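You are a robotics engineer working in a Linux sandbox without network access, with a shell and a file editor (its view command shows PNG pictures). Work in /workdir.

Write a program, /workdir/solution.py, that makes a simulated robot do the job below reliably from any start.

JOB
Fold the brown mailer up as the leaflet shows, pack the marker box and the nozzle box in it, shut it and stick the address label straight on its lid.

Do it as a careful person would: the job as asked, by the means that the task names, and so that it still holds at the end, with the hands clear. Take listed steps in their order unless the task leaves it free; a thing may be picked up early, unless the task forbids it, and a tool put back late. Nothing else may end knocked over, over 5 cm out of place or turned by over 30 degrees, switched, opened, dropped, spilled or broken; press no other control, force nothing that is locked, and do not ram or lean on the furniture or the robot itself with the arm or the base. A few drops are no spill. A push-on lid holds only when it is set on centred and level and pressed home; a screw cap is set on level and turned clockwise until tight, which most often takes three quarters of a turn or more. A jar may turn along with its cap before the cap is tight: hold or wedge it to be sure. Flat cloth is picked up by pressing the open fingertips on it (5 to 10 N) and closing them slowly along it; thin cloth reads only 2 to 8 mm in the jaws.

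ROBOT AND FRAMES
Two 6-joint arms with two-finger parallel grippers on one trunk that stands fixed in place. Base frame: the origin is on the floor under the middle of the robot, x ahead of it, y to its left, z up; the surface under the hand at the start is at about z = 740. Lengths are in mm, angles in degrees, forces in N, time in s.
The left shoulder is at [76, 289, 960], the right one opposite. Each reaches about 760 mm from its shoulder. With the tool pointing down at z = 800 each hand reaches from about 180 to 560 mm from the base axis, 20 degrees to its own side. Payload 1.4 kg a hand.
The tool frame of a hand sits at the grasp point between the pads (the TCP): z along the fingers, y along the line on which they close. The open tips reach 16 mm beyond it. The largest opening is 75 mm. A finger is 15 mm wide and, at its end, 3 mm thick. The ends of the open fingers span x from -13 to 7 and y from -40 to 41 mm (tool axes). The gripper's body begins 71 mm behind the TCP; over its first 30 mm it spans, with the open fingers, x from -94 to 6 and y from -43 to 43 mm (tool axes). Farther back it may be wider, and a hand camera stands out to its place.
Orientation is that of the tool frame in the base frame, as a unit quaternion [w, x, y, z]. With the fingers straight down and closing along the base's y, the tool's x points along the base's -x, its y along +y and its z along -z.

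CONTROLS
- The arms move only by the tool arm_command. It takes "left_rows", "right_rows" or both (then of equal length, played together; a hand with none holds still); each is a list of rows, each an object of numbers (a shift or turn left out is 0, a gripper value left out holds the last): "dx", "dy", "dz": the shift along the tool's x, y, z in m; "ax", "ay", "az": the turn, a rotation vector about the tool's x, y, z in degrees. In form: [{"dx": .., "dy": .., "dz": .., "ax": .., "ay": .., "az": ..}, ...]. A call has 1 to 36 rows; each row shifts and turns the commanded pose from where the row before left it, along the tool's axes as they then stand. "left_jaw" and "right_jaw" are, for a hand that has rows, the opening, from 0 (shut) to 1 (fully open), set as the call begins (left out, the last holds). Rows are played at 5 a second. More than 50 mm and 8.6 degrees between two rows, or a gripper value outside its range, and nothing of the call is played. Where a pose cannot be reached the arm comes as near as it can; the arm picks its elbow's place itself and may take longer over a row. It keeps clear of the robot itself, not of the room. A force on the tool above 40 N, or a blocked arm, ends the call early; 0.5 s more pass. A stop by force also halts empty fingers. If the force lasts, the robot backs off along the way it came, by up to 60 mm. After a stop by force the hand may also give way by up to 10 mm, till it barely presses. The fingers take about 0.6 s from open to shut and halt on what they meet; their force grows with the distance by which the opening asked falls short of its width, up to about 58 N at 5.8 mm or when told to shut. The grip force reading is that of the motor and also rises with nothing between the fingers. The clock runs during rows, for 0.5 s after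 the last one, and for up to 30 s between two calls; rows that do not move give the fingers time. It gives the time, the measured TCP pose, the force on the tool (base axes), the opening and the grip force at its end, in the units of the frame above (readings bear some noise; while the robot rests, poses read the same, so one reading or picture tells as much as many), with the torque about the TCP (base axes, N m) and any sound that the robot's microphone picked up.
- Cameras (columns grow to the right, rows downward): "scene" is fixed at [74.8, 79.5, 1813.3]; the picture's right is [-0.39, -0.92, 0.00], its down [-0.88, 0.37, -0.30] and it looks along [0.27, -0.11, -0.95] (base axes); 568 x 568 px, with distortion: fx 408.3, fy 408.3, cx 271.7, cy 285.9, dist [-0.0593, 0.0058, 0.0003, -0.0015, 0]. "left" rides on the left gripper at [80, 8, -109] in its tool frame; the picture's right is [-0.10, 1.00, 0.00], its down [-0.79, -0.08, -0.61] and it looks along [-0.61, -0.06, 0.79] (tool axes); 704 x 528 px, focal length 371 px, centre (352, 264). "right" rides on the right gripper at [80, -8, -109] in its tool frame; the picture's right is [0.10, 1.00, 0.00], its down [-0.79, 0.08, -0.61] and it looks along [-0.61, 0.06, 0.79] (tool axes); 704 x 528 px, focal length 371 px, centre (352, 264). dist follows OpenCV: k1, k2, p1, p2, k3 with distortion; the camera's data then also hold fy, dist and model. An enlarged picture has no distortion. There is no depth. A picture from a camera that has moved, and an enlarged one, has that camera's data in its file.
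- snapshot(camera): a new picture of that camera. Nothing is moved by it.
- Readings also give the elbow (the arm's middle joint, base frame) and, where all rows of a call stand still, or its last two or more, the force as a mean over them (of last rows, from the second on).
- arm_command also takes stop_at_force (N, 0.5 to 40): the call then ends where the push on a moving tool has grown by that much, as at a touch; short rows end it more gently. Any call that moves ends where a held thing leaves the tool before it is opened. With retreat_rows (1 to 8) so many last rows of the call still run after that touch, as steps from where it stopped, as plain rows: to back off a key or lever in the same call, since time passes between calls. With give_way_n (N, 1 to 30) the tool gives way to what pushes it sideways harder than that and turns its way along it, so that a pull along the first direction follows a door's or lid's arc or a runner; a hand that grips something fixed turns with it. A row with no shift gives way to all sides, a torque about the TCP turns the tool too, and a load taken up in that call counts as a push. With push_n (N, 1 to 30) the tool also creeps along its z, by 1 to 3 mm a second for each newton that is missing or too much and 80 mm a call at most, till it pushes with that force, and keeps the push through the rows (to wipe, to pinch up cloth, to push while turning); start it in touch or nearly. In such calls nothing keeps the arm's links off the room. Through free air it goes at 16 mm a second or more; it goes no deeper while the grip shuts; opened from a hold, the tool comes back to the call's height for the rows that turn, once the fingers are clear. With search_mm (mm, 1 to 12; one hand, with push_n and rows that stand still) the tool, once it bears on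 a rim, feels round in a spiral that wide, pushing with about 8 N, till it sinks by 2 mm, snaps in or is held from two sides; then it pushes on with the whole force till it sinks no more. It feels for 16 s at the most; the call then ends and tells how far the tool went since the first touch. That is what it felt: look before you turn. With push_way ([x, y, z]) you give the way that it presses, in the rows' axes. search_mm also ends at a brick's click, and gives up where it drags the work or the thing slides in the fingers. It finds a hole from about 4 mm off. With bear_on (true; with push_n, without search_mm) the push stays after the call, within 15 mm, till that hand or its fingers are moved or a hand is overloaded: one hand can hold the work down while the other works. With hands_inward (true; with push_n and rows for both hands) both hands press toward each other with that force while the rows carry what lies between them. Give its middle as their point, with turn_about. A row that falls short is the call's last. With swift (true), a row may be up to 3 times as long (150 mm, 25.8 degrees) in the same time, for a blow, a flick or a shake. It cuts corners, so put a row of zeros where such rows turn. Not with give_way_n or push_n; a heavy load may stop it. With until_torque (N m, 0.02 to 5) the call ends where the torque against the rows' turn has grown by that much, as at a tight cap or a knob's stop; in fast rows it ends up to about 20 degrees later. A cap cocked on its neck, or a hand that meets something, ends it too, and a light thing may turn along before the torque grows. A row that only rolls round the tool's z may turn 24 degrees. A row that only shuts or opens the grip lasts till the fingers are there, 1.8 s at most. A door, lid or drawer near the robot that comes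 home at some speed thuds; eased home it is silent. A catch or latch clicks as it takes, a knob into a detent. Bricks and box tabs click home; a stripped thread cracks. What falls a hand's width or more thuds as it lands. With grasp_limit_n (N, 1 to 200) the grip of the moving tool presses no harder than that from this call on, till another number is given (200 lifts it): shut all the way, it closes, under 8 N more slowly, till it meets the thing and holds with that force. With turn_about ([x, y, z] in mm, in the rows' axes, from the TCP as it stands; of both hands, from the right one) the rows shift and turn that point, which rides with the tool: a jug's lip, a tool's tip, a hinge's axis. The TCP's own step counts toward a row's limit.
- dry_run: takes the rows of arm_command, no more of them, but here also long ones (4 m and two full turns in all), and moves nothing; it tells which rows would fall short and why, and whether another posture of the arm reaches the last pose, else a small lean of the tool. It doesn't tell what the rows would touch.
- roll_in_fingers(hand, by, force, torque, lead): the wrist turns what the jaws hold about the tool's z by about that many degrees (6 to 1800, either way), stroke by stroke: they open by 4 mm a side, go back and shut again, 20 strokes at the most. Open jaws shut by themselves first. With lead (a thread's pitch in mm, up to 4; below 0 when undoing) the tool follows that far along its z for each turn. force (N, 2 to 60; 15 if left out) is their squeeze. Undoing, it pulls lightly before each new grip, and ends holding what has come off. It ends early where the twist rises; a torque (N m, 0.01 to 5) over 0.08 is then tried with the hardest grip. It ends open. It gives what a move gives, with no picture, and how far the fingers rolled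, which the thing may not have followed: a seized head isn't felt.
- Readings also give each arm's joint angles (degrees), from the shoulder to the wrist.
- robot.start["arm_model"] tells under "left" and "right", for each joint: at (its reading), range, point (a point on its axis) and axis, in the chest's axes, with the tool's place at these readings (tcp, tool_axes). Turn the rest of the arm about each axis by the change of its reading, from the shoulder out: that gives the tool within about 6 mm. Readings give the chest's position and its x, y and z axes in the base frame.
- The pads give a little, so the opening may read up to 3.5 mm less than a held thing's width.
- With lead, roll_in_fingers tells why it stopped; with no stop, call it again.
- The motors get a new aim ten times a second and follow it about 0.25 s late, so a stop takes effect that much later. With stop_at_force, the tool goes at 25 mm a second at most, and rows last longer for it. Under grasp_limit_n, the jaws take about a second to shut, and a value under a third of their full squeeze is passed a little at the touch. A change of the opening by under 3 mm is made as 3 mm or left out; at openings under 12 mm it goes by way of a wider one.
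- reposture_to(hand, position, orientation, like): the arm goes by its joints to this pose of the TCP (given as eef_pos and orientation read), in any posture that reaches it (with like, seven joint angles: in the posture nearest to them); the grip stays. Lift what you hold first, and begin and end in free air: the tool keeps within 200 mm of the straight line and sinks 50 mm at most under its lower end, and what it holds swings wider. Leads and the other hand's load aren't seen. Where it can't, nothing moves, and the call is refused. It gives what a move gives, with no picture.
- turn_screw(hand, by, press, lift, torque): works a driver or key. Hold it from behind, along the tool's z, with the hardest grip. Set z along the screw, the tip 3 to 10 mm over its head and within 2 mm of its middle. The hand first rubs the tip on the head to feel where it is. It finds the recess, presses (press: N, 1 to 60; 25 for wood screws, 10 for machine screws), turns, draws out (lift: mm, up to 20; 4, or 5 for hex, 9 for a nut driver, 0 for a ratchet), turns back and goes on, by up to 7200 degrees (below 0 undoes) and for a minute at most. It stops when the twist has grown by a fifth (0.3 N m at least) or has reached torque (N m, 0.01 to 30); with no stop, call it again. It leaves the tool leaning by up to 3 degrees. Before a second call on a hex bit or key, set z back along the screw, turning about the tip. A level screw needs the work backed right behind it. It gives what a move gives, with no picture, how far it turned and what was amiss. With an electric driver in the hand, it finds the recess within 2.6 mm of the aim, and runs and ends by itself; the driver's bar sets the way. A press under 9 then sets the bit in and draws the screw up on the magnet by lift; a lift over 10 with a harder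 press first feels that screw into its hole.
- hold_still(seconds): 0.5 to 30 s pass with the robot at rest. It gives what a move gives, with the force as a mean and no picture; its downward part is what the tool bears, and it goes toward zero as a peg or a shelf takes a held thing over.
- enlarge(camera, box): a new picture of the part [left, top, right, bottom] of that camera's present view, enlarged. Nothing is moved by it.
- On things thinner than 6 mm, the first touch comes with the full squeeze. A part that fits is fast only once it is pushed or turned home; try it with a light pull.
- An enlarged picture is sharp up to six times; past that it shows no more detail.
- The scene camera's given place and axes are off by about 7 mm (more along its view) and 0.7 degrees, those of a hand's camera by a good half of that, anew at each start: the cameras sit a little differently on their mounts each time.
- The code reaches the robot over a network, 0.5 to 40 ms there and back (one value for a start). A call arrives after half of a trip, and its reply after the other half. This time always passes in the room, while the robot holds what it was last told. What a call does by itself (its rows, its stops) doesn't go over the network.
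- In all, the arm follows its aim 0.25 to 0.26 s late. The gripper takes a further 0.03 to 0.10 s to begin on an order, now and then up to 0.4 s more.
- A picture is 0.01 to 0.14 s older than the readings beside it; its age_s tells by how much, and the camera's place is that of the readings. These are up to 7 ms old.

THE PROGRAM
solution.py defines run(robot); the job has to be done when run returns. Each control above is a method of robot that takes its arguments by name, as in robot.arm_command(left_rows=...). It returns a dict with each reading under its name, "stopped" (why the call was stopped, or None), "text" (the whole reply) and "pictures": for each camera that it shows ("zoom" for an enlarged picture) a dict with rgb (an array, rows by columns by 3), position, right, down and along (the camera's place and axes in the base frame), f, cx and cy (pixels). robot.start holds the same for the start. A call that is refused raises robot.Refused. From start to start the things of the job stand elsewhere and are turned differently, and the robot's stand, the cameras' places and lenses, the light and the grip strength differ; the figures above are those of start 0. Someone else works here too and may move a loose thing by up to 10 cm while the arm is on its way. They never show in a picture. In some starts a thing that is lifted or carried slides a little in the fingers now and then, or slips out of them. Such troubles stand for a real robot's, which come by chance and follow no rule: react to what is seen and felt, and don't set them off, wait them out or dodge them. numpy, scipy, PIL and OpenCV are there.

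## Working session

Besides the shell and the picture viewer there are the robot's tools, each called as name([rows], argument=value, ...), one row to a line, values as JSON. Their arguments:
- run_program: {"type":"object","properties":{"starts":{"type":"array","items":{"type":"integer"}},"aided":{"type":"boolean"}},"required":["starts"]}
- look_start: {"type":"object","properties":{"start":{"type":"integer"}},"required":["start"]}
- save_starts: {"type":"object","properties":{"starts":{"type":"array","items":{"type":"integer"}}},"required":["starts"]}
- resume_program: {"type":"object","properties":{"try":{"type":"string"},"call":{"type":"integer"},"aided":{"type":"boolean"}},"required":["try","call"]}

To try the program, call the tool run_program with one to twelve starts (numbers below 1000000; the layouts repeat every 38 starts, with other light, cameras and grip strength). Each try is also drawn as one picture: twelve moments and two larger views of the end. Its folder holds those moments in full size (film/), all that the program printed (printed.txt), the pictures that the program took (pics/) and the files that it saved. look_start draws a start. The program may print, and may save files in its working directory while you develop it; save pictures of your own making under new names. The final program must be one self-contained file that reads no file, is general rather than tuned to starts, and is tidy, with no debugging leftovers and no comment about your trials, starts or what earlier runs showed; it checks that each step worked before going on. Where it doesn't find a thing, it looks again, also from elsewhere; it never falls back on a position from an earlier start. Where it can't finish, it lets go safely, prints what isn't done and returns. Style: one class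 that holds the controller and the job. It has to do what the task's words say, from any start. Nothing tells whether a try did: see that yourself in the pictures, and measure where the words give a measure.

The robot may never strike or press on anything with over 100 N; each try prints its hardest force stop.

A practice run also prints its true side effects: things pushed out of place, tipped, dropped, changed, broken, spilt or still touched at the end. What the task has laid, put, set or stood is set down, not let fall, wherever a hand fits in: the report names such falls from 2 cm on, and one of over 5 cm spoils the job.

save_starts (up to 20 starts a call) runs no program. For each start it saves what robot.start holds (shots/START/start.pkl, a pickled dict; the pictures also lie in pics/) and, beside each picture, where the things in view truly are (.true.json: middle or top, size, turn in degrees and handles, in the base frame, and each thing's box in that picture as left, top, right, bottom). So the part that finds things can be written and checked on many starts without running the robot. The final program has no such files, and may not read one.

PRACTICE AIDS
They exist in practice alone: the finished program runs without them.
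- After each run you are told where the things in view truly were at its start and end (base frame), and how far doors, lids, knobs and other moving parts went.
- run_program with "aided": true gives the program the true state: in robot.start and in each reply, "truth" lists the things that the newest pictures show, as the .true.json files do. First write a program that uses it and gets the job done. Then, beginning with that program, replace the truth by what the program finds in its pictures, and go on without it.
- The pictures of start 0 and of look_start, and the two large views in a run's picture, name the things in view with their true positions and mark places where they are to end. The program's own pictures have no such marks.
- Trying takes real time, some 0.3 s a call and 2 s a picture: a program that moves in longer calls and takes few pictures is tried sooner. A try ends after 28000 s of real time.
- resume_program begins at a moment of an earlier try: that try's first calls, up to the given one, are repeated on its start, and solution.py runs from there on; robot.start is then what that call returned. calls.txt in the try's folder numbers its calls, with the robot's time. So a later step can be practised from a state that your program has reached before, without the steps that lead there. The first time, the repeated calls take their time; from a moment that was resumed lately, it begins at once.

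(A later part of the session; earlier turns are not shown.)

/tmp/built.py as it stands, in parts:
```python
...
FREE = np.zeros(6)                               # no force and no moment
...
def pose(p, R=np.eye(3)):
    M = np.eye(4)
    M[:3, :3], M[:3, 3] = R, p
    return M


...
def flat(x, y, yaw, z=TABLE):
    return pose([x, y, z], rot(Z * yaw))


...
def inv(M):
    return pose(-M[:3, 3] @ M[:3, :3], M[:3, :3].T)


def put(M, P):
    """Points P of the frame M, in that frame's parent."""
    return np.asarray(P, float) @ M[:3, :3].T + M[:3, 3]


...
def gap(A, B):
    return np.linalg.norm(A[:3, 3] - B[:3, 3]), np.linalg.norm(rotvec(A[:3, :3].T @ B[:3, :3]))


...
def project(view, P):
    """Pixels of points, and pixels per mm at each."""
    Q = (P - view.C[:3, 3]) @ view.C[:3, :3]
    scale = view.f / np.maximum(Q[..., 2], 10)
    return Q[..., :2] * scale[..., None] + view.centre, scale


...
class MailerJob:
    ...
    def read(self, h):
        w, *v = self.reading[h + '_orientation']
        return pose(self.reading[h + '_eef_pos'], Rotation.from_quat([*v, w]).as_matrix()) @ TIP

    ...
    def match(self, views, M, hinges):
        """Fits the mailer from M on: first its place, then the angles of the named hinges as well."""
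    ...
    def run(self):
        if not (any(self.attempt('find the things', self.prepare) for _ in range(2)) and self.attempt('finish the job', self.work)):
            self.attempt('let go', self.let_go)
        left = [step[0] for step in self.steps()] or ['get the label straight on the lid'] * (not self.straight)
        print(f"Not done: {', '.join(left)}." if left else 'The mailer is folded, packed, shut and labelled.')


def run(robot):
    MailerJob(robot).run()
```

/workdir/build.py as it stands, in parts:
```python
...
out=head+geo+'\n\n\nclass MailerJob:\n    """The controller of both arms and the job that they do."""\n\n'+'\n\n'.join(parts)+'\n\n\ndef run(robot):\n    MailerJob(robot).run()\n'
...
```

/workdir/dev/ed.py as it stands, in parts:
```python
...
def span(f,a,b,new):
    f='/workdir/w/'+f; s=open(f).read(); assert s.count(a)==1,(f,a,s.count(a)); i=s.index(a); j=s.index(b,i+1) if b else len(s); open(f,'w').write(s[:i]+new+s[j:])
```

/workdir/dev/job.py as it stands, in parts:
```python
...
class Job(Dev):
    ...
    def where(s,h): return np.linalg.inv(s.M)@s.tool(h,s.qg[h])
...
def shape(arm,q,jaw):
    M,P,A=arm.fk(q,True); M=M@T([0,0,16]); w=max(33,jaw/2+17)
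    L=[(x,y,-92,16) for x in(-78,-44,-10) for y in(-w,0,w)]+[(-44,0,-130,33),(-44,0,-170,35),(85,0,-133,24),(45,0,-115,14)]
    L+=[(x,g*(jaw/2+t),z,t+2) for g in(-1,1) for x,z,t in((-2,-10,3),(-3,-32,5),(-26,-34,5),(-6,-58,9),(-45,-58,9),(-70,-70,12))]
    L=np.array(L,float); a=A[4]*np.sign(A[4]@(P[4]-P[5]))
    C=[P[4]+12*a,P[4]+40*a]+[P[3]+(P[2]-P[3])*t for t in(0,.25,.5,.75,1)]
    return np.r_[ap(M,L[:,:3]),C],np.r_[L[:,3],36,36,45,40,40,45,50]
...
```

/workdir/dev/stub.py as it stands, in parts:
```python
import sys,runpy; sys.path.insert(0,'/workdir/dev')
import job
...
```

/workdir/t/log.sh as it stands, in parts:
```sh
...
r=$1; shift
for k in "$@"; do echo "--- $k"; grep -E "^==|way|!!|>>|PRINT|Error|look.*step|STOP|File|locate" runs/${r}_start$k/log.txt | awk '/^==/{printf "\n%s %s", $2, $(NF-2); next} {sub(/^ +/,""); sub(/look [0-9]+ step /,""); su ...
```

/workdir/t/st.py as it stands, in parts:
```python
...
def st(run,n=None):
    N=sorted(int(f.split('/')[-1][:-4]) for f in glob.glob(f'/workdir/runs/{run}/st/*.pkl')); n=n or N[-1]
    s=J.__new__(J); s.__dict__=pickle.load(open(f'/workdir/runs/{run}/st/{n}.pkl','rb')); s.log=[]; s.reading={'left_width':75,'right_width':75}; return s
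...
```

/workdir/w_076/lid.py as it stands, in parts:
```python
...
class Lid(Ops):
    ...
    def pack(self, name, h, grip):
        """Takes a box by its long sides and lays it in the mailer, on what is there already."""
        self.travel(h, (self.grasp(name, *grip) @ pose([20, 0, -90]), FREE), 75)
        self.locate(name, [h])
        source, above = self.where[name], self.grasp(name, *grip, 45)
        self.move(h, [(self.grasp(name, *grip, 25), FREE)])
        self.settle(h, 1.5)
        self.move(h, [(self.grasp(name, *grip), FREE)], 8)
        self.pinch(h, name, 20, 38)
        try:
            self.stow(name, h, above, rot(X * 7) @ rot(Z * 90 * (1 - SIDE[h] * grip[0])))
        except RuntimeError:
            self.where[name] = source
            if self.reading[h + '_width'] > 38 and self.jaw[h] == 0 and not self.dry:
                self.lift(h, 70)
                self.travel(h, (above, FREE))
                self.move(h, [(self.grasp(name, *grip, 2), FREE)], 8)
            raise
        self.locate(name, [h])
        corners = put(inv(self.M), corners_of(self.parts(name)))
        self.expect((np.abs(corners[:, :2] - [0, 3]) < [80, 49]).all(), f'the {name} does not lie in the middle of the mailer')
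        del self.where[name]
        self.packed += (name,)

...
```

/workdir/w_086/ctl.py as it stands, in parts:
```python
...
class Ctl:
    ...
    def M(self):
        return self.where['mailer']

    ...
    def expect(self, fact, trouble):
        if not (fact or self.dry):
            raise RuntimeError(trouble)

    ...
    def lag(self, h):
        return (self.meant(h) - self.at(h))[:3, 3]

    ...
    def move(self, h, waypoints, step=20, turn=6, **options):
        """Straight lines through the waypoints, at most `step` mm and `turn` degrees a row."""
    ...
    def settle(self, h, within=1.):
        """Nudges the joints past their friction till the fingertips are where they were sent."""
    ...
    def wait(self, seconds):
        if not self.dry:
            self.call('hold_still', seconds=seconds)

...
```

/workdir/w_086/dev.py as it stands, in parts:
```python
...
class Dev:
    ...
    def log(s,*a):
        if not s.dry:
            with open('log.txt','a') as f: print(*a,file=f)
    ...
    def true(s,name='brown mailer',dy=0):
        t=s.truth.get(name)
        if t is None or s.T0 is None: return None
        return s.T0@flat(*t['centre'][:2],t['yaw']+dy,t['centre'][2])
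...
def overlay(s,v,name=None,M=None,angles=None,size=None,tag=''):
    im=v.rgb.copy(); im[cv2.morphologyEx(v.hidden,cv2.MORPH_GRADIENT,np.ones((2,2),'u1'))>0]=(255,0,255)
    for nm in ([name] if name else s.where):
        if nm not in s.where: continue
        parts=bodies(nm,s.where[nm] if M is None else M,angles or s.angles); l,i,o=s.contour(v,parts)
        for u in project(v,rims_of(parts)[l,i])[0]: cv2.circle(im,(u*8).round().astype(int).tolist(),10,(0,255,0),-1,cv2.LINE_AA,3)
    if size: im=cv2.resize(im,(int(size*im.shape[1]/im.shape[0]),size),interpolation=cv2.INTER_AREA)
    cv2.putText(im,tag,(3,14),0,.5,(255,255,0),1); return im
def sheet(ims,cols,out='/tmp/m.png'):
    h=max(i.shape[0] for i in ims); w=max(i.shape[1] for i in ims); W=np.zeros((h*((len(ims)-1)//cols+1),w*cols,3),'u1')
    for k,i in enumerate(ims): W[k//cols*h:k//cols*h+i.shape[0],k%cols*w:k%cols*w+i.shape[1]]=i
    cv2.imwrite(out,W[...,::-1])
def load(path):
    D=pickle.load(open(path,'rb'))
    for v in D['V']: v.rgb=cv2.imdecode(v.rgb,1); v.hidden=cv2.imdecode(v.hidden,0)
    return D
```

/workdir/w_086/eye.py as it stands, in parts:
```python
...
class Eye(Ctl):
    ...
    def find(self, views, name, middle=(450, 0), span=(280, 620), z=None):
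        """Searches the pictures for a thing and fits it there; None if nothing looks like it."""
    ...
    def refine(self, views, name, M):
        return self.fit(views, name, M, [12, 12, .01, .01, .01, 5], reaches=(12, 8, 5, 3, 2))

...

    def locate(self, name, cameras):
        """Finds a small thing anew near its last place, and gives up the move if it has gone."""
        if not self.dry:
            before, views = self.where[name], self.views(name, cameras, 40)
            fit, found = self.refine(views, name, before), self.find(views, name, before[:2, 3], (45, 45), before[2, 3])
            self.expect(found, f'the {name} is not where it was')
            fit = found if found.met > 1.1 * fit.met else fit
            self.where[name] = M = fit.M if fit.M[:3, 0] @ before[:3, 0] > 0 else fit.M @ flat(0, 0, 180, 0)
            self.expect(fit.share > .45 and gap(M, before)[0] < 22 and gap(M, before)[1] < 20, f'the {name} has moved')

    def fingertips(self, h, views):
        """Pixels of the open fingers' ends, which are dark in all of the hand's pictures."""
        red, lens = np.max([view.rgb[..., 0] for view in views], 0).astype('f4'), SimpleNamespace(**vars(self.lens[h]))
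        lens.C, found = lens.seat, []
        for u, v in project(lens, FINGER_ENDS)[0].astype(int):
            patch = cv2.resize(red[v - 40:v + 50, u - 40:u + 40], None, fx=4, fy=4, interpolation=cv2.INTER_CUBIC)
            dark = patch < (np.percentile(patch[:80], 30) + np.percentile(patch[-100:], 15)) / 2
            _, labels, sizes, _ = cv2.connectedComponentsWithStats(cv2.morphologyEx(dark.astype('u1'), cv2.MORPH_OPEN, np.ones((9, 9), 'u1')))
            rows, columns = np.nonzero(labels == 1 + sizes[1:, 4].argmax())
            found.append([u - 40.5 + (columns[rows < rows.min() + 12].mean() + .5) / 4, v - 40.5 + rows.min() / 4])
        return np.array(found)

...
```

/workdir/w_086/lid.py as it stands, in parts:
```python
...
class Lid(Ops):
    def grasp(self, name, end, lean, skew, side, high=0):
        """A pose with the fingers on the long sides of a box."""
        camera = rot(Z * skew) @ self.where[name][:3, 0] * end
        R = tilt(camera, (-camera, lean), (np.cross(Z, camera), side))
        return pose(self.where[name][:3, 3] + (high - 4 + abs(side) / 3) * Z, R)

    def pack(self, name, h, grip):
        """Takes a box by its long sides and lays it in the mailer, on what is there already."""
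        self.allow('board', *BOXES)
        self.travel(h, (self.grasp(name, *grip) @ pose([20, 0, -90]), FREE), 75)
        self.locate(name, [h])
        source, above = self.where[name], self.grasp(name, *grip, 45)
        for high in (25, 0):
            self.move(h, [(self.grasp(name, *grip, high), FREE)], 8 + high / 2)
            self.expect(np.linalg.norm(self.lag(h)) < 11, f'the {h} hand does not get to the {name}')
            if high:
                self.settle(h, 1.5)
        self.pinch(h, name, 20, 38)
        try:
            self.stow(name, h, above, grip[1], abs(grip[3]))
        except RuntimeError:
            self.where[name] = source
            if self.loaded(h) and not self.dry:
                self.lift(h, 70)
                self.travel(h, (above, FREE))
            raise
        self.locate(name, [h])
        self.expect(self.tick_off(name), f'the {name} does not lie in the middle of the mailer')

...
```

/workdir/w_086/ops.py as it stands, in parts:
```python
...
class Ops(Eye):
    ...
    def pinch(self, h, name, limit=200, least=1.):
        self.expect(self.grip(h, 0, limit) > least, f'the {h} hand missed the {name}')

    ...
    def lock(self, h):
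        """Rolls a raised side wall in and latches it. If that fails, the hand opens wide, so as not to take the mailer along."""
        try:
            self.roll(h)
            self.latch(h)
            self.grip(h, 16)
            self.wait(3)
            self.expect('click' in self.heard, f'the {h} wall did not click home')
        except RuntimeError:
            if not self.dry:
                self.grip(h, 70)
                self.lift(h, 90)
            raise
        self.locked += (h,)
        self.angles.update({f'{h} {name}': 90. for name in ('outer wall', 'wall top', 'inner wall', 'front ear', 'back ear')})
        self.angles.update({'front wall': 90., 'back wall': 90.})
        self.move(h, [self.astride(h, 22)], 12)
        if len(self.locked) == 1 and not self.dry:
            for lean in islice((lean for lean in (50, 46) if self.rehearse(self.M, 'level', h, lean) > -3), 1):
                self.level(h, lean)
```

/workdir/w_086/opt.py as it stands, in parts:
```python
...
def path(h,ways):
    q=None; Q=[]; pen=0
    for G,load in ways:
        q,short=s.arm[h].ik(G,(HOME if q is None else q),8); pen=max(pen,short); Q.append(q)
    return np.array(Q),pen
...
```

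```bash
cd /workdir; cat > /tmp/e1.py <<'EOF'
import sys; sys.path.insert(0,'/workdir/dev'); from ed import *
span('eye.py','    def locate(self, name, cameras):','    def fingertips(','''    def sight(self, name, cameras, span):
        """The best fit of a small thing near its last place; None if nothing there looks like it."""
        before, views = self.where[name], self.views(name, cameras, 40)
        fit, found = self.refine(views, name, before), self.find(views, name, before[:2, 3], (span, span), before[2, 3])
        return fit if found and found.met <= 1.1 * fit.met else found

    def locate(self, name, cameras):
        """Finds a small thing anew near its last place, and gives up the move if it has gone."""
        if not self.dry:
            before, fit = self.where[name], self.sight(name, cameras, 45)
            self.expect(fit, f'the {name} is not where it was')
            self.where[name] = M = fit.M if fit.M[:3, 0] @ before[:3, 0] > 0 else fit.M @ flat(0, 0, 180, 0)
            self.expect(fit.share > .45 and gap(M, before)[0] < 22 and gap(M, before)[1] < 20, f'the {name} has moved')

    def within_grasp(self, name, h, in_doubt):
        """Whether a box still lies between the open fingers; `in_doubt` where the picture does not tell."""
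        fit = not self.dry and self.sight(name, [h], 75)
        return (np.abs(put(inv(self.where[name]), fit.M[:3, 3])[:2]) < (20, 10)).all() if fit and fit.share > .55 else in_doubt

''')
span('lid.py','        for high in (25, 0):\n','        self.pinch(h, name, 20, 38)','''        self.move(h, [(self.grasp(name, *grip, 25), FREE)])
        self.expect(np.linalg.norm(self.lag(h)) < 11, f'the {h} hand does not get to the {name}')
        self.settle(h, 1.5)
        self.expect(self.within_grasp(name, h, True), f'the {name} has moved')
        self.move(h, [(self.grasp(name, *grip), FREE)], 8)
        self.expect(np.linalg.norm(self.lag(h)) < 14, f'the {h} hand does not get to the {name}')
        self.expect(self.dry or self.lag(h)[2] > -5 or self.within_grasp(name, h, False), f'a finger has come down on the {name}')
''')
sub('ops.py','''        if len(self.locked) == 1 and not self.dry:
''','''        if not self.dry:
''')
EOF
python /tmp/e1.py; diff -r w_086 w -x __pycache__; cat t/st.py | head -30; grep -n "def lag" -A4 w/ctl.py; cat w/stub.py
```

```text
diff -r -x __pycache__ w_086/eye.py w/eye.py
226a227,232
>     def sight(self, name, cameras, span):
>         """The best fit of a small thing near its last place; None if nothing there looks like it."""
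>         before, views = self.where[name], self.views(name, cameras, 40)
>         fit, found = self.refine(views, name, before), self.find(views, name, before[:2, 3], (span, span), before[2, 3])
>         return fit if found and found.met <= 1.1 * fit.met else found
> 
230,233c236,237
<             before, views = self.where[name], self.views(name, cameras, 40)
<             fit, found = self.refine(views, name, before), self.find(views, name, before[:2, 3], (45, 45), before[2, 3])
<             self.expect(found, f'the {name} is not where it was')
<             fit = found if found.met > 1.1 * fit.met else fit
---
>             before, fit = self.where[name], self.sight(name, cameras, 45)
>             self.expect(fit, f'the {name} is not where it was')
235a240,244
> 
>     def within_grasp(self, name, h, in_doubt):
>         """Whether a box still lies between the open fingers; `in_doubt` where the picture does not tell."""
>         fit = not self.dry and self.sight(name, [h], 75)
>         return (np.abs(put(inv(self.where[name]), fit.M[:3, 3])[:2]) < (20, 10)).all() if fit and fit.share > .55 else in_doubt
diff -r -x __pycache__ w_086/lid.py w/lid.py
17,21c17,23
<         for high in (25, 0):
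<             self.move(h, [(self.grasp(name, *grip, high), FREE)], 8 + high / 2)
<             self.expect(np.linalg.norm(self.lag(h)) < 11, f'the {h} hand does not get to the {name}')
<             if high:
<                 self.settle(h, 1.5)
---
>         self.move(h, [(self.grasp(name, *grip, 25), FREE)])
>         self.expect(np.linalg.norm(self.lag(h)) < 11, f'the {h} hand does not get to the {name}')
>         self.settle(h, 1.5)
>         self.expect(self.within_grasp(name, h, True), f'the {name} has moved')
>         self.move(h, [(self.grasp(name, *grip), FREE)], 8)
>         self.expect(np.linalg.norm(self.lag(h)) < 14, f'the {h} hand does not get to the {name}')
>         self.expect(self.dry or self.lag(h)[2] > -5 or self.within_grasp(name, h, False), f'a finger has come down on the {name}')
diff -r -x __pycache__ w_086/ops.py w/ops.py
353c353
<         if len(self.locked) == 1 and not self.dry:
---
>         if not self.dry:
import sys,glob; sys.path.insert(0,'/workdir/t')
from why import *
np.set_printoptions(precision=0,suppress=True,linewidth=170)
def st(run,n=None):
    N=sorted(int(f.split('/')[-1][:-4]) for f in glob.glob(f'/workdir/runs/{run}/st/*.pkl')); n=n or N[-1]
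    s=J.__new__(J); s.__dict__=pickle.load(open(f'/workdir/runs/{run}/st/{n}.pkl','rb')); s.log=[]; s.reading={'left_width':75,'right_width':75}; return s
def show(s):
    print(np.array(s.table),{n:(*map(int,M[:2,3]),round(yaw_of(M))) for n,M in s.where.items()})
    pts=rims_of(bodies('mailer',np.eye(4),s.angles))[0,::2]; print(' here',round(s.room(s.M,pts)))
    name,h,ways=next(s.steps())
    for w in ways: print(' ',w,why(s,s.M,*w))
if __name__=='__main__':
    for a in sys.argv[1:]: print(a); show(st(*a.split('/')))
67:    def lag(self, h):
68-        return (self.meant(h) - self.at(h))[:3, 3]
69-
70-    def anchor(self, h):
71-        self.aim[h], self.way[h], self.load[h] = self.read(h), np.zeros(6), FREE
import sys,runpy,time; sys.path.insert(0,'/workdir/w')
from dev import *
from ctl import *
class Stub:
    class Refused(Exception): pass
    def __init__(s,k):
        s.start=pickle.load(open(f'/workdir/shots/{k}/start.pkl','rb')); s.r=dict(s.start); s.job=None
    def sync(s,j):
        s.job=j; s.q=dict(j.goal); s.report(); j.reading=s.r
    def report(s):
        s.r=dict(s.r); s.r['text']='time\nheard: click, click'; s.r['stopped']=None
        for h in HANDS:
            F=fk(s.job.arm[h],s.q[h]+PLAY*s.job.way[h])@inv(TIP); s.r[h+'_eef_pos']=F[:3,3]; s.r[h+'_orientation']=np.roll(Rotation.from_matrix(F[:3,:3]).as_quat(),1); s.r[h+'_joint angles']=np.insert(s.q[h],2,0)
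        return s.r
    def arm_command(s,**k):
        j=s.job
        for h in HANDS:
            if h+'_jaw' in k: s.r[h+'_width']=max(getattr(s,'width',2.3),75*k[h+'_jaw'])
            for w in k.get(h+'_rows',[]):
                assert np.linalg.norm([w['dx'],w['dy'],w['dz']])<=.05 and np.linalg.norm([w['ax'],w['ay'],w['az']])<=8.6
            if h+'_rows' in k: s.q[h]=j.goal[h]
        return s.report()
    def hold_still(s,**k): return s.r
    def reposture_to(s,**k): return s.r
class Ghost:
    """mixin: no pictures; records least clearances"""
    def look(s,*a): return 0
    def settle(s,*a): pass
    def follow(s,h,path,**k):
        q=np.array([p[0] for p in path]); C,R=s.spheres(h,q,s.jaw[h]); g=OTHER[h]; D,S=s.spheres(g,s.goal[g],s.jaw[g])
        low={'arms':(np.linalg.norm(C[...,None,:]-D,axis=-1)-S-R[:,None]).min(),'plat':box_gap(C,R,PLATFORM).min()}
        for n in s.where:
            if n in('feeder','leaflet','board'): low[n]=min(box_gap(C,R,(F@b.centre,b.half)).min() for F,b in s.parts(n))
        low['palm']=min(box_gap(C[:,:13],R[:13],(F@b.centre,b.half)).min()+5 for F,b in s.parts('mailer'))
        qq=np.array([p[0]+yielding(s.arm[h],*p) for p in path]); C2,R2=s.spheres(h,qq,s.jaw[h]); low['cmd']=box_gap(C2,R2,PLATFORM).min()
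        rg=s.arm[h].range; low['joint']=5*min((qq-rg[:,0]).min(),(rg[:,1]-qq).min())
        f=sys._getframe(2)
        for n,v in low.items():
            if v<s.low.get(n,(1e9,))[0]: s.low[n]=(round(v),f.f_code.co_name,f.f_lineno,h[0])
        s.swept.append(put(inv(s.M),C.reshape(-1,3)).reshape(C.shape))
        if s.fast:
            s.goal[h],s.load[h]=path[-1]; s.sent[h]=s.goal[h]; s.robot.q[h]=s.goal[h]; s.reading=s.robot.report(); return
        return super().follow(h,path,**k)
    def play(s,h,p,**k):
        if not s.fast: return super().play(h,p,**k)
        s.robot.r[h+'_width']=max(getattr(s.robot,'width',2.3),s.jaw[h]); s.reading=s.robot.report()
    def route(s,h,end,jaw):
        if not s.fast: return super().route(h,end,jaw)
        s.goal[h]=end; return np.array([end,end])
def ghost(cls,k=35,fast=True):
    r=Stub(k); s=type('G',(Ghost,cls),{})(r); s.low={}; s.swept=[]; s.fast=fast; r.sync(s); return s
```

```bash
cd /workdir; cat > t/close.py <<'EOF'
import sys,re,glob; sys.path.insert(0,'/workdir/t')
from st import *
ims=[]; tot=Counter()
for R in sorted(glob.glob('/workdir/runs/08[56]_start*'))[int(sys.argv[1])::2]:
    L=open(R+'/log.txt').read().split('\n'); run=R.split('/')[-1]
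    for i,l in enumerate(L):
        m=re.match(r'  way pack (\w+ box) (\w+) (\(.*\))',l)
        if not m or not L[i+1].startswith('  locate'): continue
        name,h,grip=m[1],m[2],eval(m[3]); n=L[i+1].split()[1]; n0=int(L[i-1].split()[1])
        if not L[i+2].startswith('    '): continue
        s=st(run,n0); D=load(f'{R}/ov/{n}.pkl'); v=D['V'][0]
        G1=s.grasp(name,*grip)@pose([20,0,-90]); true=D['where'][name]; out=[]
        rgb=cv2.inpaint(cv2.resize(v.rgb,None,fx=.25,fy=.25),cv2.resize(v.hidden,None,fx=.25,fy=.25,interpolation=0),3,cv2.INPAINT_TELEA)
        rgb=np.where(v.hidden[...,None]>0,cv2.resize(rgb,v.rgb.shape[1::-1]),v.rgb)
        for high,d in((25,(0,0,0)),(10,(0,0,0)),(25,(0,22,0)),(25,(10,-35,5)),(25,(45,5,0)),(25,(-40,0,0)),(10,(0,22,0)),(10,(10,-35,5))):
            s.where[name]=true@flat(*d,0); w=SimpleNamespace(**vars(v)); w.C=s.grasp(name,*grip,high)@inv(G1)@v.C
            P=put(true,np.array([[x,y,10] for x in(-40,40) for y in(-40,40)]))
            H=cv2.getPerspectiveTransform(project(v,P)[0].astype('f4'),project(w,P)[0].astype('f4'))
            w.rgb=np.where(v.hidden[...,None]>0,v.rgb,cv2.warpPerspective(rgb,H,v.rgb.shape[1::-1],borderMode=cv2.BORDER_REPLICATE))
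            s.views=lambda *a,w=w:[w]
            f=s.sight(name,[h],75); r=s.within_grasp(name,h,None)
            out.append('%s %s'%({True:'Y',False:'n',None:'?'}[r],'%.2f/%d(%d,%d)'%(f.share,f.met,*put(inv(true),f.M[:3,3])[:2]) if f else '-'))
            tot[high,any(d),{True:'Y',False:'n',None:'?'}[r]]+=1
            if len(ims)<8: ims.append(overlay(s,w,name,size=300))
        print(run[-3:],name[0],' | '.join(out),flush=True)
print(sorted(tot.items())); sheet(ims,4,f'/tmp/c{sys.argv[1]}.png')
EOF
export OPENBLAS_NUM_THREADS=1; (timeout 280 python t/close.py 0 > /tmp/c0.txt 2>&1 &); timeout 280 python t/close.py 1 > /tmp/c1.txt 2>&1; sleep 8; cat /tmp/c0.txt /tmp/c1.txt | cut -c1-190
```

```text
134 m Y 0.79/66(2,0) | Y 0.82/66(2,0) | n 0.81/48(12,0) | n 0.86/63(1,1) | n 0.95/61(-4,0) | n 0.86/54(1,0) | n 0.86/57(2,0) | n 0.97/61(0,1)
134 n Y 0.93/54(0,0) | Y 0.69/40(0,0) | n 0.93/43(0,0) | n 0.93/43(-2,1) | n 0.66/38(-7,0) | n 0.91/42(0,0) | n 0.95/41(-1,0) | n 0.80/36(-3,1)
137 m Y 0.83/57(2,0) | Y 0.82/51(2,0) | n 0.92/48(2,0) | n 0.97/63(0,0) | n 0.98/47(-4,0) | ? 0.53/39(-39,0) | n 1.00/51(1,0) | n 0.95/56(0,1)
137 n Y 0.79/46(0,0) | Y 0.85/39(-1,0) | n 0.96/44(0,0) | n 0.98/40(0,1) | n 0.69/20(7,-12) | n 0.98/45(2,0) | n 0.89/33(0,0) | n 0.95/37(-2,1)
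141 m Y 0.71/55(0,0) | Y 0.66/50(0,0) | n 0.71/37(21,0) | n 0.74/53(1,1) | n 0.68/56(-4,0) | Y 0.62/48(-39,0) | n 0.68/38(17,0) | n 0.69/48(0,1)
143 m Y 0.71/58(2,0) | Y 0.78/57(1,0) | n 0.85/52(3,0) | n 0.95/62(0,1) | n 0.96/52(-4,0) | n 0.82/50(4,0) | n 0.89/55(1,0) | n 0.97/62(0,2)
143 n Y 0.88/51(0,0) | ? 0.54/29(0,0) | n 0.96/44(0,0) | n 0.82/37(-1,1) | n 0.80/33(-6,0) | n 1.00/46(3,0) | n 0.86/37(0,0) | n 0.92/36(-2,2)
147 m Y 0.70/49(0,0) | Y 0.60/43(-2,0) | n 0.72/41(-22,0) | n 0.58/29(-25,2) | n 0.67/34(-16,0) | n 0.68/55(4,0) | n 0.76/52(-2,0) | ? 0.16/13(14,-36)
147 n Y 0.76/44(-1,0) | Y 0.72/42(0,0) | n 0.77/36(-1,0) | n 0.92/45(-2,0) | n 0.95/38(-4,0) | n 0.69/40(-4,0) | n 0.87/39(0,-1) | n 0.81/38(-1,1)
151 m Y 0.81/56(-2,0) | Y 0.81/46(-1,0) | n 0.89/54(-2,0) | n 0.79/46(4,0) | Y 0.78/51(33,0) | n 0.91/49(4,0) | n 0.88/52(-1,-1) | n 0.82/47(-2,0)
151 n Y 0.81/47(-1,0) | Y 0.80/37(0,0) | n 0.66/31(0,0) | n 0.71/34(-2,2) | n 0.93/40(-4,0) | n 0.79/30(5,0) | n 0.94/33(0,-1) | n 0.72/34(-1,3)
169 m Y 1.00/45(0,0) | Y 1.00/35(-10,0) | n 0.95/42(-18,0) | n 0.57/27(-13,3) | Y 0.98/42(44,0) | n 1.00/37(3,0) | n 0.72/29(-2,0) | ? 0.53/24(-9,3)
169 n Y 0.83/34(0,0) | Y 0.94/32(0,-1) | n 0.97/37(0,0) | n 0.78/36(-2,0) | n 0.90/36(-1,0) | ? 0.29/12(-39,0) | n 0.94/31(0,0) | n 0.76/32(-1,0)
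176 m Y 0.99/76(-3,0) | Y 0.97/71(-3,0) | n 0.75/46(-4,-2) | n 0.64/36(-4,2) | n 0.96/51(-3,0) | n 0.83/75(4,0) | n 0.76/48(-3,-2) | n 0.66/38(-4,3)
176 n Y 0.97/56(-1,0) | Y 0.98/55(0,0) | n 0.91/43(-1,0) | n 0.86/42(-2,2) | n 0.95/38(-2,0) | n 0.67/39(5,0) | n 0.96/43(0,-1) | n 0.77/36(-1,3)
184 m Y 0.63/50(2,0) | Y 0.63/55(1,0) | n 0.76/41(27,0) | n 0.79/58(0,1) | n 0.78/62(-5,0) | ? 0.51/43(-39,0) | n 0.78/50(1,0) | n 0.84/54(0,1)
184 m ? 0.46/38(2,0) | ? 0.45/38(1,0) | n 0.61/31(48,0) | n 0.71/52(0,2) | n 0.57/46(-5,0) | Y 0.69/53(-26,0) | n 0.72/49(1,0) | n 0.78/50(0,2)
184 n Y 0.97/56(1,0) | Y 0.71/39(0,0) | n 0.98/45(1,0) | n 0.69/31(0,1) | n 0.79/46(3,0) | n 0.93/42(3,0) | n 0.77/34(0,0) | n 0.80/36(-2,2)
193 m Y 0.75/63(-2,0) | Y 0.75/54(-2,0) | n 0.69/45(-2,-1) | ? 0.54/31(-14,2) | ? 0.47/36(53,0) | n 0.85/55(3,0) | n 0.73/44(-2,-2) | n 0.57/35(0,3)
193 n Y 0.93/54(0,0) | Y 0.67/37(0,0) | n 0.96/44(0,-1) | n 0.94/45(-2,1) | n 1.00/46(-1,0) | n 0.86/36(5,0) | n 0.84/31(0,-1) | n 0.93/43(-1,1)
197 m Y 0.80/52(0,0) | Y 0.88/46(-2,0) | n 0.83/45(-2,-1) | n 0.81/46(7,0) | Y 0.74/48(45,0) | n 0.98/49(3,0) | n 0.91/53(-2,-1) | n 0.81/42(1,0)
197 n Y 0.78/45(-1,0) | Y 0.77/36(0,0) | n 0.84/37(-1,0) | n 0.92/45(-2,0) | n 0.97/39(-2,0) | n 0.77/27(5,0) | n 1.00/36(0,0) | n 0.79/37(-1,1)
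202 m Y 0.65/44(-2,0) | Y 0.76/50(-2,0) | n 0.98/56(-2,-1) | n 0.91/49(-17,0) | Y 0.62/42(42,0) | n 0.76/45(3,0) | n 0.92/55(-2,-1) | n 0.88/51(1,1)
136 m Y 0.95/53(-2,0) | Y 0.93/51(-1,0) | n 0.93/52(-2,0) | n 0.85/46(4,0) | n 0.84/46(-1,0) | n 0.91/41(4,0) | n 0.93/51(-1,0) | n 0.84/42(3,1)
136 n Y 0.76/38(0,0) | Y 0.88/36(0,0) | n 1.00/37(0,0) | n 0.90/43(-2,2) | n 1.00/42(-2,0) | n 0.82/23(5,0) | n 1.00/35(0,0) | n 0.73/32(-1,2)
140 m Y 0.73/49(0,0) | Y 0.85/52(2,0) | n 0.85/47(0,0) | n 0.97/63(1,1) | n 0.96/46(-4,0) | ? 0.49/35(-41,0) | n 0.95/42(1,0) | n 0.97/58(0,1)
140 n Y 0.78/45(1,0) | Y 0.76/35(0,0) | n 0.82/37(1,0) | n 0.87/39(0,1) | n 0.78/28(-6,0) | n 0.95/42(4,0) | n 0.83/35(0,0) | n 0.95/37(-2,1)
142 m Y 0.93/71(-2,0) | Y 0.86/54(-2,0) | n 0.88/53(-2,-1) | n 0.62/37(-3,3) | n 0.74/48(17,0) | Y 0.73/54(-23,0) | n 0.85/51(-2,-1) | n 0.60/36(-3,3)
142 n Y 0.86/50(0,0) | Y 0.74/43(0,0) | n 0.94/44(0,0) | n 0.92/45(-2,1) | n 0.98/43(0,0) | n 0.71/32(5,0) | n 0.93/42(0,0) | n 0.94/44(-1,2)
144 m Y 0.64/55(-2,0) | Y 0.74/50(-2,0) | n 0.82/61(-2,-1) | ? 0.52/33(2,3) | ? 0.48/43(44,0) | n 0.96/66(4,0) | n 0.92/55(-2,-1) | ? 0.54/33(2,4)
144 n Y 0.83/48(-1,0) | Y 0.55/32(0,0) | n 0.98/46(0,0) | n 0.88/42(-2,1) | n 0.93/41(-3,0) | n 0.80/41(5,0) | n 0.77/34(0,0) | n 0.77/36(-1,2)
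148 m Y 0.87/62(2,0) | Y 0.98/65(2,0) | n 0.80/47(4,0) | n 0.77/50(1,2) | n 0.98/48(-4,0) | Y 0.62/47(-40,0) | n 0.91/48(2,0) | n 0.73/45(0,2)
148 m Y 0.94/64(2,0) | Y 1.00/59(2,0) | n 0.83/49(13,0) | n 0.77/51(1,2) | n 1.00/52(-4,0) | Y 0.68/50(-39,0) | n 0.92/45(2,0) | n 0.72/44(0,2)
148 n Y 0.69/40(0,0) | Y 0.85/41(0,1) | n 0.85/39(0,0) | n 0.87/39(0,1) | ? 0.40/21(50,0) | n 0.93/41(4,0) | n 0.88/38(0,0) | n 0.92/36(-2,2)
171 m Y 0.98/62(2,0) | Y 0.98/51(2,0) | n 0.98/44(2,0) | n 0.81/47(1,0) | n 0.87/26(-4,0) | n 0.95/57(3,0) | n 0.98/47(2,0) | n 0.77/41(0,0)
171 n Y 0.89/41(0,0) | Y 0.93/37(0,0) | n 0.92/35(0,0) | n 0.97/38(0,0) | ? 0.40/18(50,0) | n 0.91/42(2,0) | n 1.00/30(0,0) | n 0.97/34(-2,1)
179 m Y 0.87/41(0,0) | Y 1.00/38(1,0) | n 0.95/38(7,-1) | n 0.74/42(1,2) | n 1.00/36(-4,0) | Y 0.79/38(-22,0) | n 1.00/34(2,-1) | n 0.65/33(0,2)
179 n Y 1.00/43(1,0) | Y 1.00/35(0,0) | n 0.92/34(1,0) | n 0.95/36(0,0) | n 1.00/19(-6,0) | n 1.00/43(2,0) | n 1.00/29(0,0) | n 1.00/32(-1,1)
187 m Y 0.91/68(-2,0) | Y 0.75/47(-2,0) | n 0.76/47(-2,-1) | ? 0.53/32(-5,3) | n 0.86/51(-3,0) | Y 0.71/50(-23,0) | n 0.82/49(-2,-1) | n 0.58/33(2,3)
187 n Y 0.83/48(-1,0) | Y 0.79/33(0,0) | n 0.89/42(-1,0) | n 0.71/35(-2,2) | n 0.95/42(-2,0) | n 0.70/26(5,0) | n 0.91/32(0,0) | n 0.80/37(-1,3)
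195 m Y 0.92/72(-3,0) | Y 0.93/77(-2,0) | n 0.82/50(-4,-1) | n 0.62/36(-4,3) | n 0.81/52(14,0) | n 0.84/76(4,0) | n 0.85/62(-2,-1) | n 0.63/38(-3,3)
195 n Y 0.88/51(-1,0) | Y 0.88/49(0,0) | n 1.00/46(-1,-1) | n 0.69/33(-2,3) | n 0.98/41(-2,0) | n 0.67/39(6,0) | n 0.98/44(0,-1) | n 0.72/34(-1,3)
201 m Y 0.87/58(2,0) | Y 0.75/43(2,0) | n 0.80/39(43,0) | n 0.81/52(1,0) | n 0.91/49(-4,0) | ? - | n 0.98/44(2,0) | n 0.79/48(0,1)
201 m Y 0.61/43(2,0) | Y 0.77/46(2,0) | ? 0.53/25(55,0) | n 0.77/50(1,1) | n 0.71/40(-4,0) | ? 0.36/27(-41,0) | n 0.58/34(1,4) | n 0.79/49(0,1)
201 n Y 0.98/57(0,0) | Y 0.74/40(-1,0) | n 0.98/46(0,0) | n 0.78/35(-2,2) | n 0.90/36(-6,0) | n 0.98/43(2,0) | n 0.71/32(0,0) | n 0.82/32(-3,2)
204 m Y 0.90/54(-2,0) | Y 0.91/53(-2,0) | n 0.86/50(-2,-1) | n 0.68/38(7,1) | Y 0.77/48(44,0) | n 1.00/48(3,0) | n 0.93/52(-2,-1) | n 0.83/43(-2,2)
204 n Y 0.75/40(0,0) | Y 0.91/32(0,0) | n 0.92/36(0,0) | n 0.96/46(-1,1) | n 1.00/44(-1,0) | ? 0.33/19(-50,0) | n 1.00/35(0,0) | n 0.91/43(-1,2)
[((10, False, 'Y'), 24), ((10, True, '?'), 1), ((10, True, 'n'), 47), ((25, False, 'Y'), 24), ((25, True, '?'), 10), ((25, True, 'Y'), 6), ((25, True, 'n'), 80)]
```

View /tmp/c1.png

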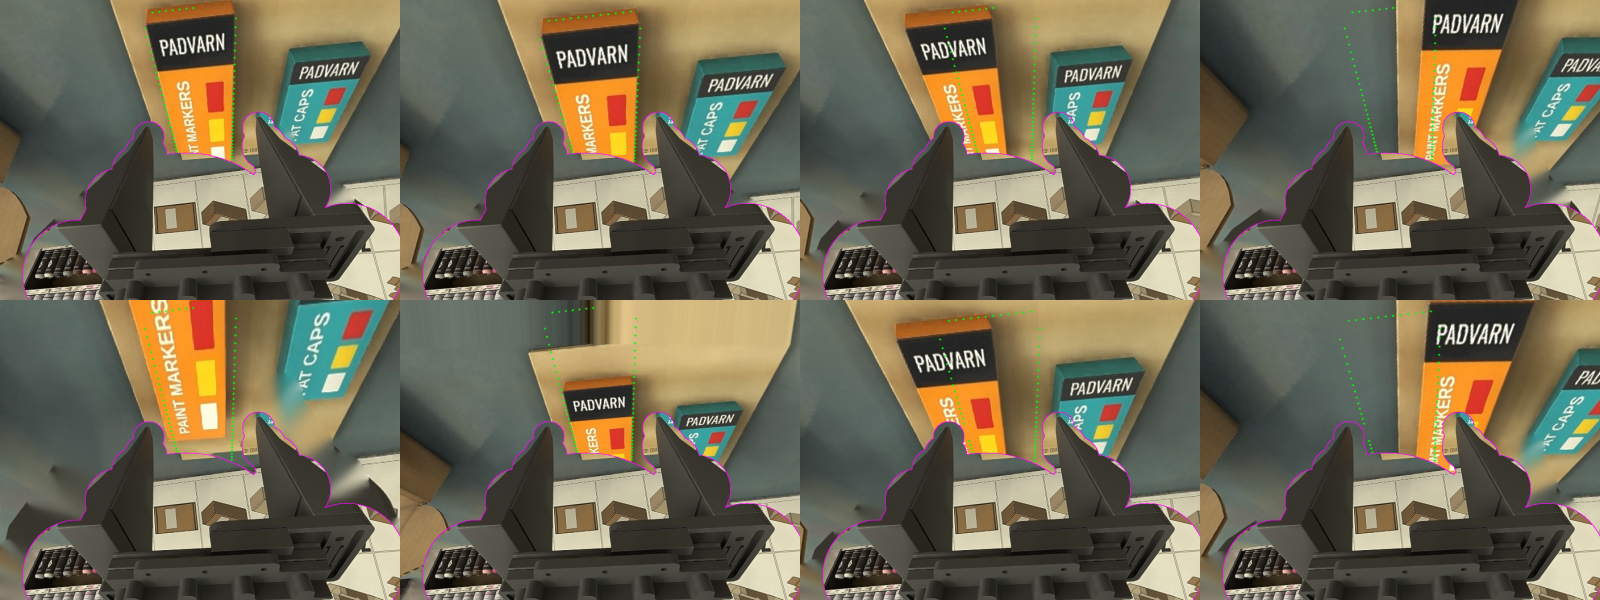

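```bash
cd /workdir; sed -n 1,176p w/ctl.py; sed -n 216,226p w/ctl.py
```

```text
from geo import *


class Ctl:
    def __init__(self, robot):
        self.robot, self.reading, self.heard = robot, robot.start, ''
        self.dry = None                                          # in a rehearsal: what may be touched, and the least room so far
        chest = pose(self.reading['chest position'], np.array(self.reading['chest axes']).T)
        self.arm = {h: arm_of(self.reading['arm_model'][h], chest) for h in HANDS}
        self.offset = {h: np.zeros(6) for h in HANDS}            # what the joint readings lack
        self.stand = np.eye(4)                                   # how the trunk truly stands
        self.mount = {c: np.zeros(6) for c in (*HANDS, 'scene')}  # error in the pose of each camera
        self.jaw = {h: 75. for h in HANDS}
        self.aim, self.sent, self.goal, self.way, self.load = {}, {}, {}, {}, {}
        self.adrift = {h: False for h in HANDS}
        for h in HANDS:
            self.anchor(h)
        self.lens = {c: self.view(c, self.reading['pictures'][c]) for c in self.mount}
        self.where, self.angles = {}, {n: 0. for n in PANELS}
        self.share = 0.                                          # how much of the mailer's outline the last look has found
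        self.locked, self.packed = (), ()
        self.shifted = self.pressed = self.labelled = self.dabbed = self.straight = False
        self.peeled = None                                       # the grip in which the right hand holds the label
        self.table = 160, 1100                                   # its front and back edge
        self.random = np.random.default_rng(0)

    # ---- readings

    @property
    def M(self):
        return self.where['mailer']

    def call(self, name, **arguments):
        try:
            reply = getattr(self.robot, name)(**arguments)
        except self.robot.Refused as refusal:
            raise RuntimeError(f'the robot refused: {refusal}') from None
        if 'left_eef_pos' in reply:
            self.reading = reply
            self.heard += ' '.join(re.findall(r'heard: (.*)', reply['text']))
        return reply

    def expect(self, fact, trouble):
        if not (fact or self.dry):
            raise RuntimeError(trouble)

    def read(self, h):
        w, *v = self.reading[h + '_orientation']
        return pose(self.reading[h + '_eef_pos'], Rotation.from_quat([*v, w]).as_matrix()) @ TIP

    def joints(self, h):
        if self.dry:
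            return self.goal[h]
        return ik(self.arm[h], self.read(h), np.delete(self.reading[h + '_joint angles'], 2), -5)[0] - PLAY * self.way[h]

    def tool(self, h, q=None):
        """Where the fingertips truly are at these joint readings (the present ones if left out)."""
        return self.stand @ fk(self.arm[h], (self.joints(h) if q is None else q) + self.offset[h])

    def meant(self, h):
        """The pose that the hand was last sent to, in the mailer's frame."""
        return inv(self.M) @ self.tool(h, self.goal[h])

    def at(self, h):
        return inv(self.M) @ self.tool(h)

    def lag(self, h):
        return (self.meant(h) - self.at(h))[:3, 3]

    def anchor(self, h):
        self.aim[h], self.way[h], self.load[h] = self.read(h), np.zeros(6), FREE
        self.goal[h] = self.sent[h] = self.joints(h)

    # ---- planning

    def solve(self, h, G, q=None):
        """Joint readings that put the fingertips at G, or None."""
        for seed in (self.goal[h], HOME) if q is None else (q,):
            q, short = ik(self.arm[h], inv(self.stand) @ G, seed + self.offset[h])
            if short < 3:
                return q - self.offset[h]
        return None

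    def spheres(self, h, q, jaw):
        centres, radii = bulk(self.arm[h], q + self.offset[h], jaw)
        return put(self.stand, centres), radii

    def parts(self, *names):
        return [part for name in names if name in self.where for part in bodies(name, self.where[name], self.angles)]

    def apart(self, h, centres, radii, postures):
        """Free room between spheres of an arm and the rest of the robot, its other arm being as `postures` say."""
        g = OTHER[h]
        others, sizes = self.spheres(g, postures[g], self.jaw[g])
        room = (np.linalg.norm(centres[..., None, :] - others, axis=-1) - sizes - radii[:, None]).min((-1, -2))
        return np.minimum(room + 10 * (postures is self.sent), box_gap(centres, radii, PLATFORM))

    def clearance(self, h, q, jaw, touching=()):
        """Free room round the arm in each posture; `touching` names what it may come close to, or its 'fingers'."""
        centres, radii = self.spheres(h, q, jaw)
        if 'fingers' in touching:
            centres, radii = np.delete(centres, FINGERS, -2), np.delete(radii, FINGERS)
        room = self.apart(h, centres, radii, self.goal)
        if 'table' not in touching:
            room = np.minimum(room, (centres[..., 2] - radii).min(-1) - TABLE)
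        for box in self.obstacles(touching):
            room = np.minimum(room, box_gap(centres, radii, box))
        return room

    def obstacles(self, but):
        return [(F @ body.centre, body.half) for F, body in self.parts(*(name for name in self.where if name not in but))]

    def rehearse(self, M, action, *arguments):
        """The least room that the arms would have for an action with the mailer at M; nothing moves."""
        ghost = copy.copy(self)
        for name in ('where', 'angles', 'goal', 'sent', 'way', 'load', 'jaw'):
            setattr(ghost, name, dict(getattr(self, name)))
        ghost.where['mailer'], ghost.dry = M, SimpleNamespace(touching=('table', 'mailer'), room=99)
        try:
            getattr(ghost, action)(*arguments)
        except RuntimeError:
            return -99
        return ghost.dry.room

    def allow(self, *names):
        """Tells a rehearsal which things the hands may come close to from now on."""
        if self.dry:
            self.dry.touching = 'table', *names

    def route(self, h, end, jaw):
        """Postures from the present one to `end` that keep clear of everything known."""
        start = self.goal[h]
        need = min(20, *(self.clearance(h, np.array([start, end]), jaw) - 2))
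        t = np.linspace(0, 1, 31)
        bumps = np.sin(np.pi * t[:, None] * [1, 2, 3])
        line = start + t[:, None] * (end - start)
        wanted = np.minimum(20, need + 150 * np.minimum(t, 1 - t))
        if (self.clearance(h, line, jaw) > wanted - 1).all():
            return line
        low, high = self.arm[h].range.T + np.array([[3], [-3]]) - self.offset[h]
        best = np.zeros((3, 6))
        for attempt in range(40):
            tries = best + self.random.normal(size=(24, 3, 6)) * np.array([[12], [7], [4]]) * self.random.random((24, 1, 1))
            tries[0] = best
            paths = np.clip(line + bumps @ tries, np.minimum(low, line), np.maximum(high, line))
            lack = np.maximum(wanted - self.clearance(h, paths, jaw), 0)
            pick = np.argmin(lack.sum(1) + lack.max(1) + .02 * np.abs(tries).sum((1, 2)))
            best = tries[pick]
            if lack[pick].max() < (1 if attempt < 25 else 8):
                return paths[pick]
        raise RuntimeError(f'no clear way for the {h} hand')

    # ---- moving

    def place(self, p, R, force=O, moment=O):
        """A waypoint given in the mailer's frame: fingertip pose, and the force and moment to exert there."""
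        return self.M @ pose(p, R), np.r_[self.M[:3, :3] @ force, self.M[:3, :3] @ moment]

    def rows(self, h, poses):
        """Rows that take the hand's aim through the poses; for each row the pose that it heads for; the aims before and after each."""
        rows, heads, aims = [], [], [self.aim[h]]
        for k, B in enumerate(poses):
            A = self.aim[h]
            far, turn = gap(A @ inv(TIP), B @ inv(TIP))
            n = int(max(far / 44, turn / 8)) + 1
            if len(rows) + n > 36:
                break
            for i in range(1, n + 1):
                G = between(A, B, i / n)
                D = TIP @ inv(self.aim[h]) @ G @ inv(TIP)
                rows.append(dict(zip(('dx', 'dy', 'dz', 'ax', 'ay', 'az'), map(float, [*D[:3, 3] / 1000, *rotvec(D[:3, :3])]))))
                heads.append(k)
                aims.append(G)
                self.aim[h] = G
        return rows, heads, aims

        for lead in leads:
            self.way[h] = np.clip(self.way[h] + (lead - last) / .1 * (not firm), -1, 1)
            postures.append(lead + DEAD * self.way[h])
            last = lead
        self.goal[h], self.load[h] = path[-1]
        if self.dry:
            apart = self.apart(h, *self.spheres(h, np.array(postures), self.jaw[h]), self.sent).min()
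            self.dry.room = min(self.dry.room, apart, 3 * apart, 100 * (1.2 - strain.max()),
                                self.clearance(h, np.array([q for q, _ in path]), self.jaw[h], self.dry.touching).min())
        self.play(h, postures, **options)
```

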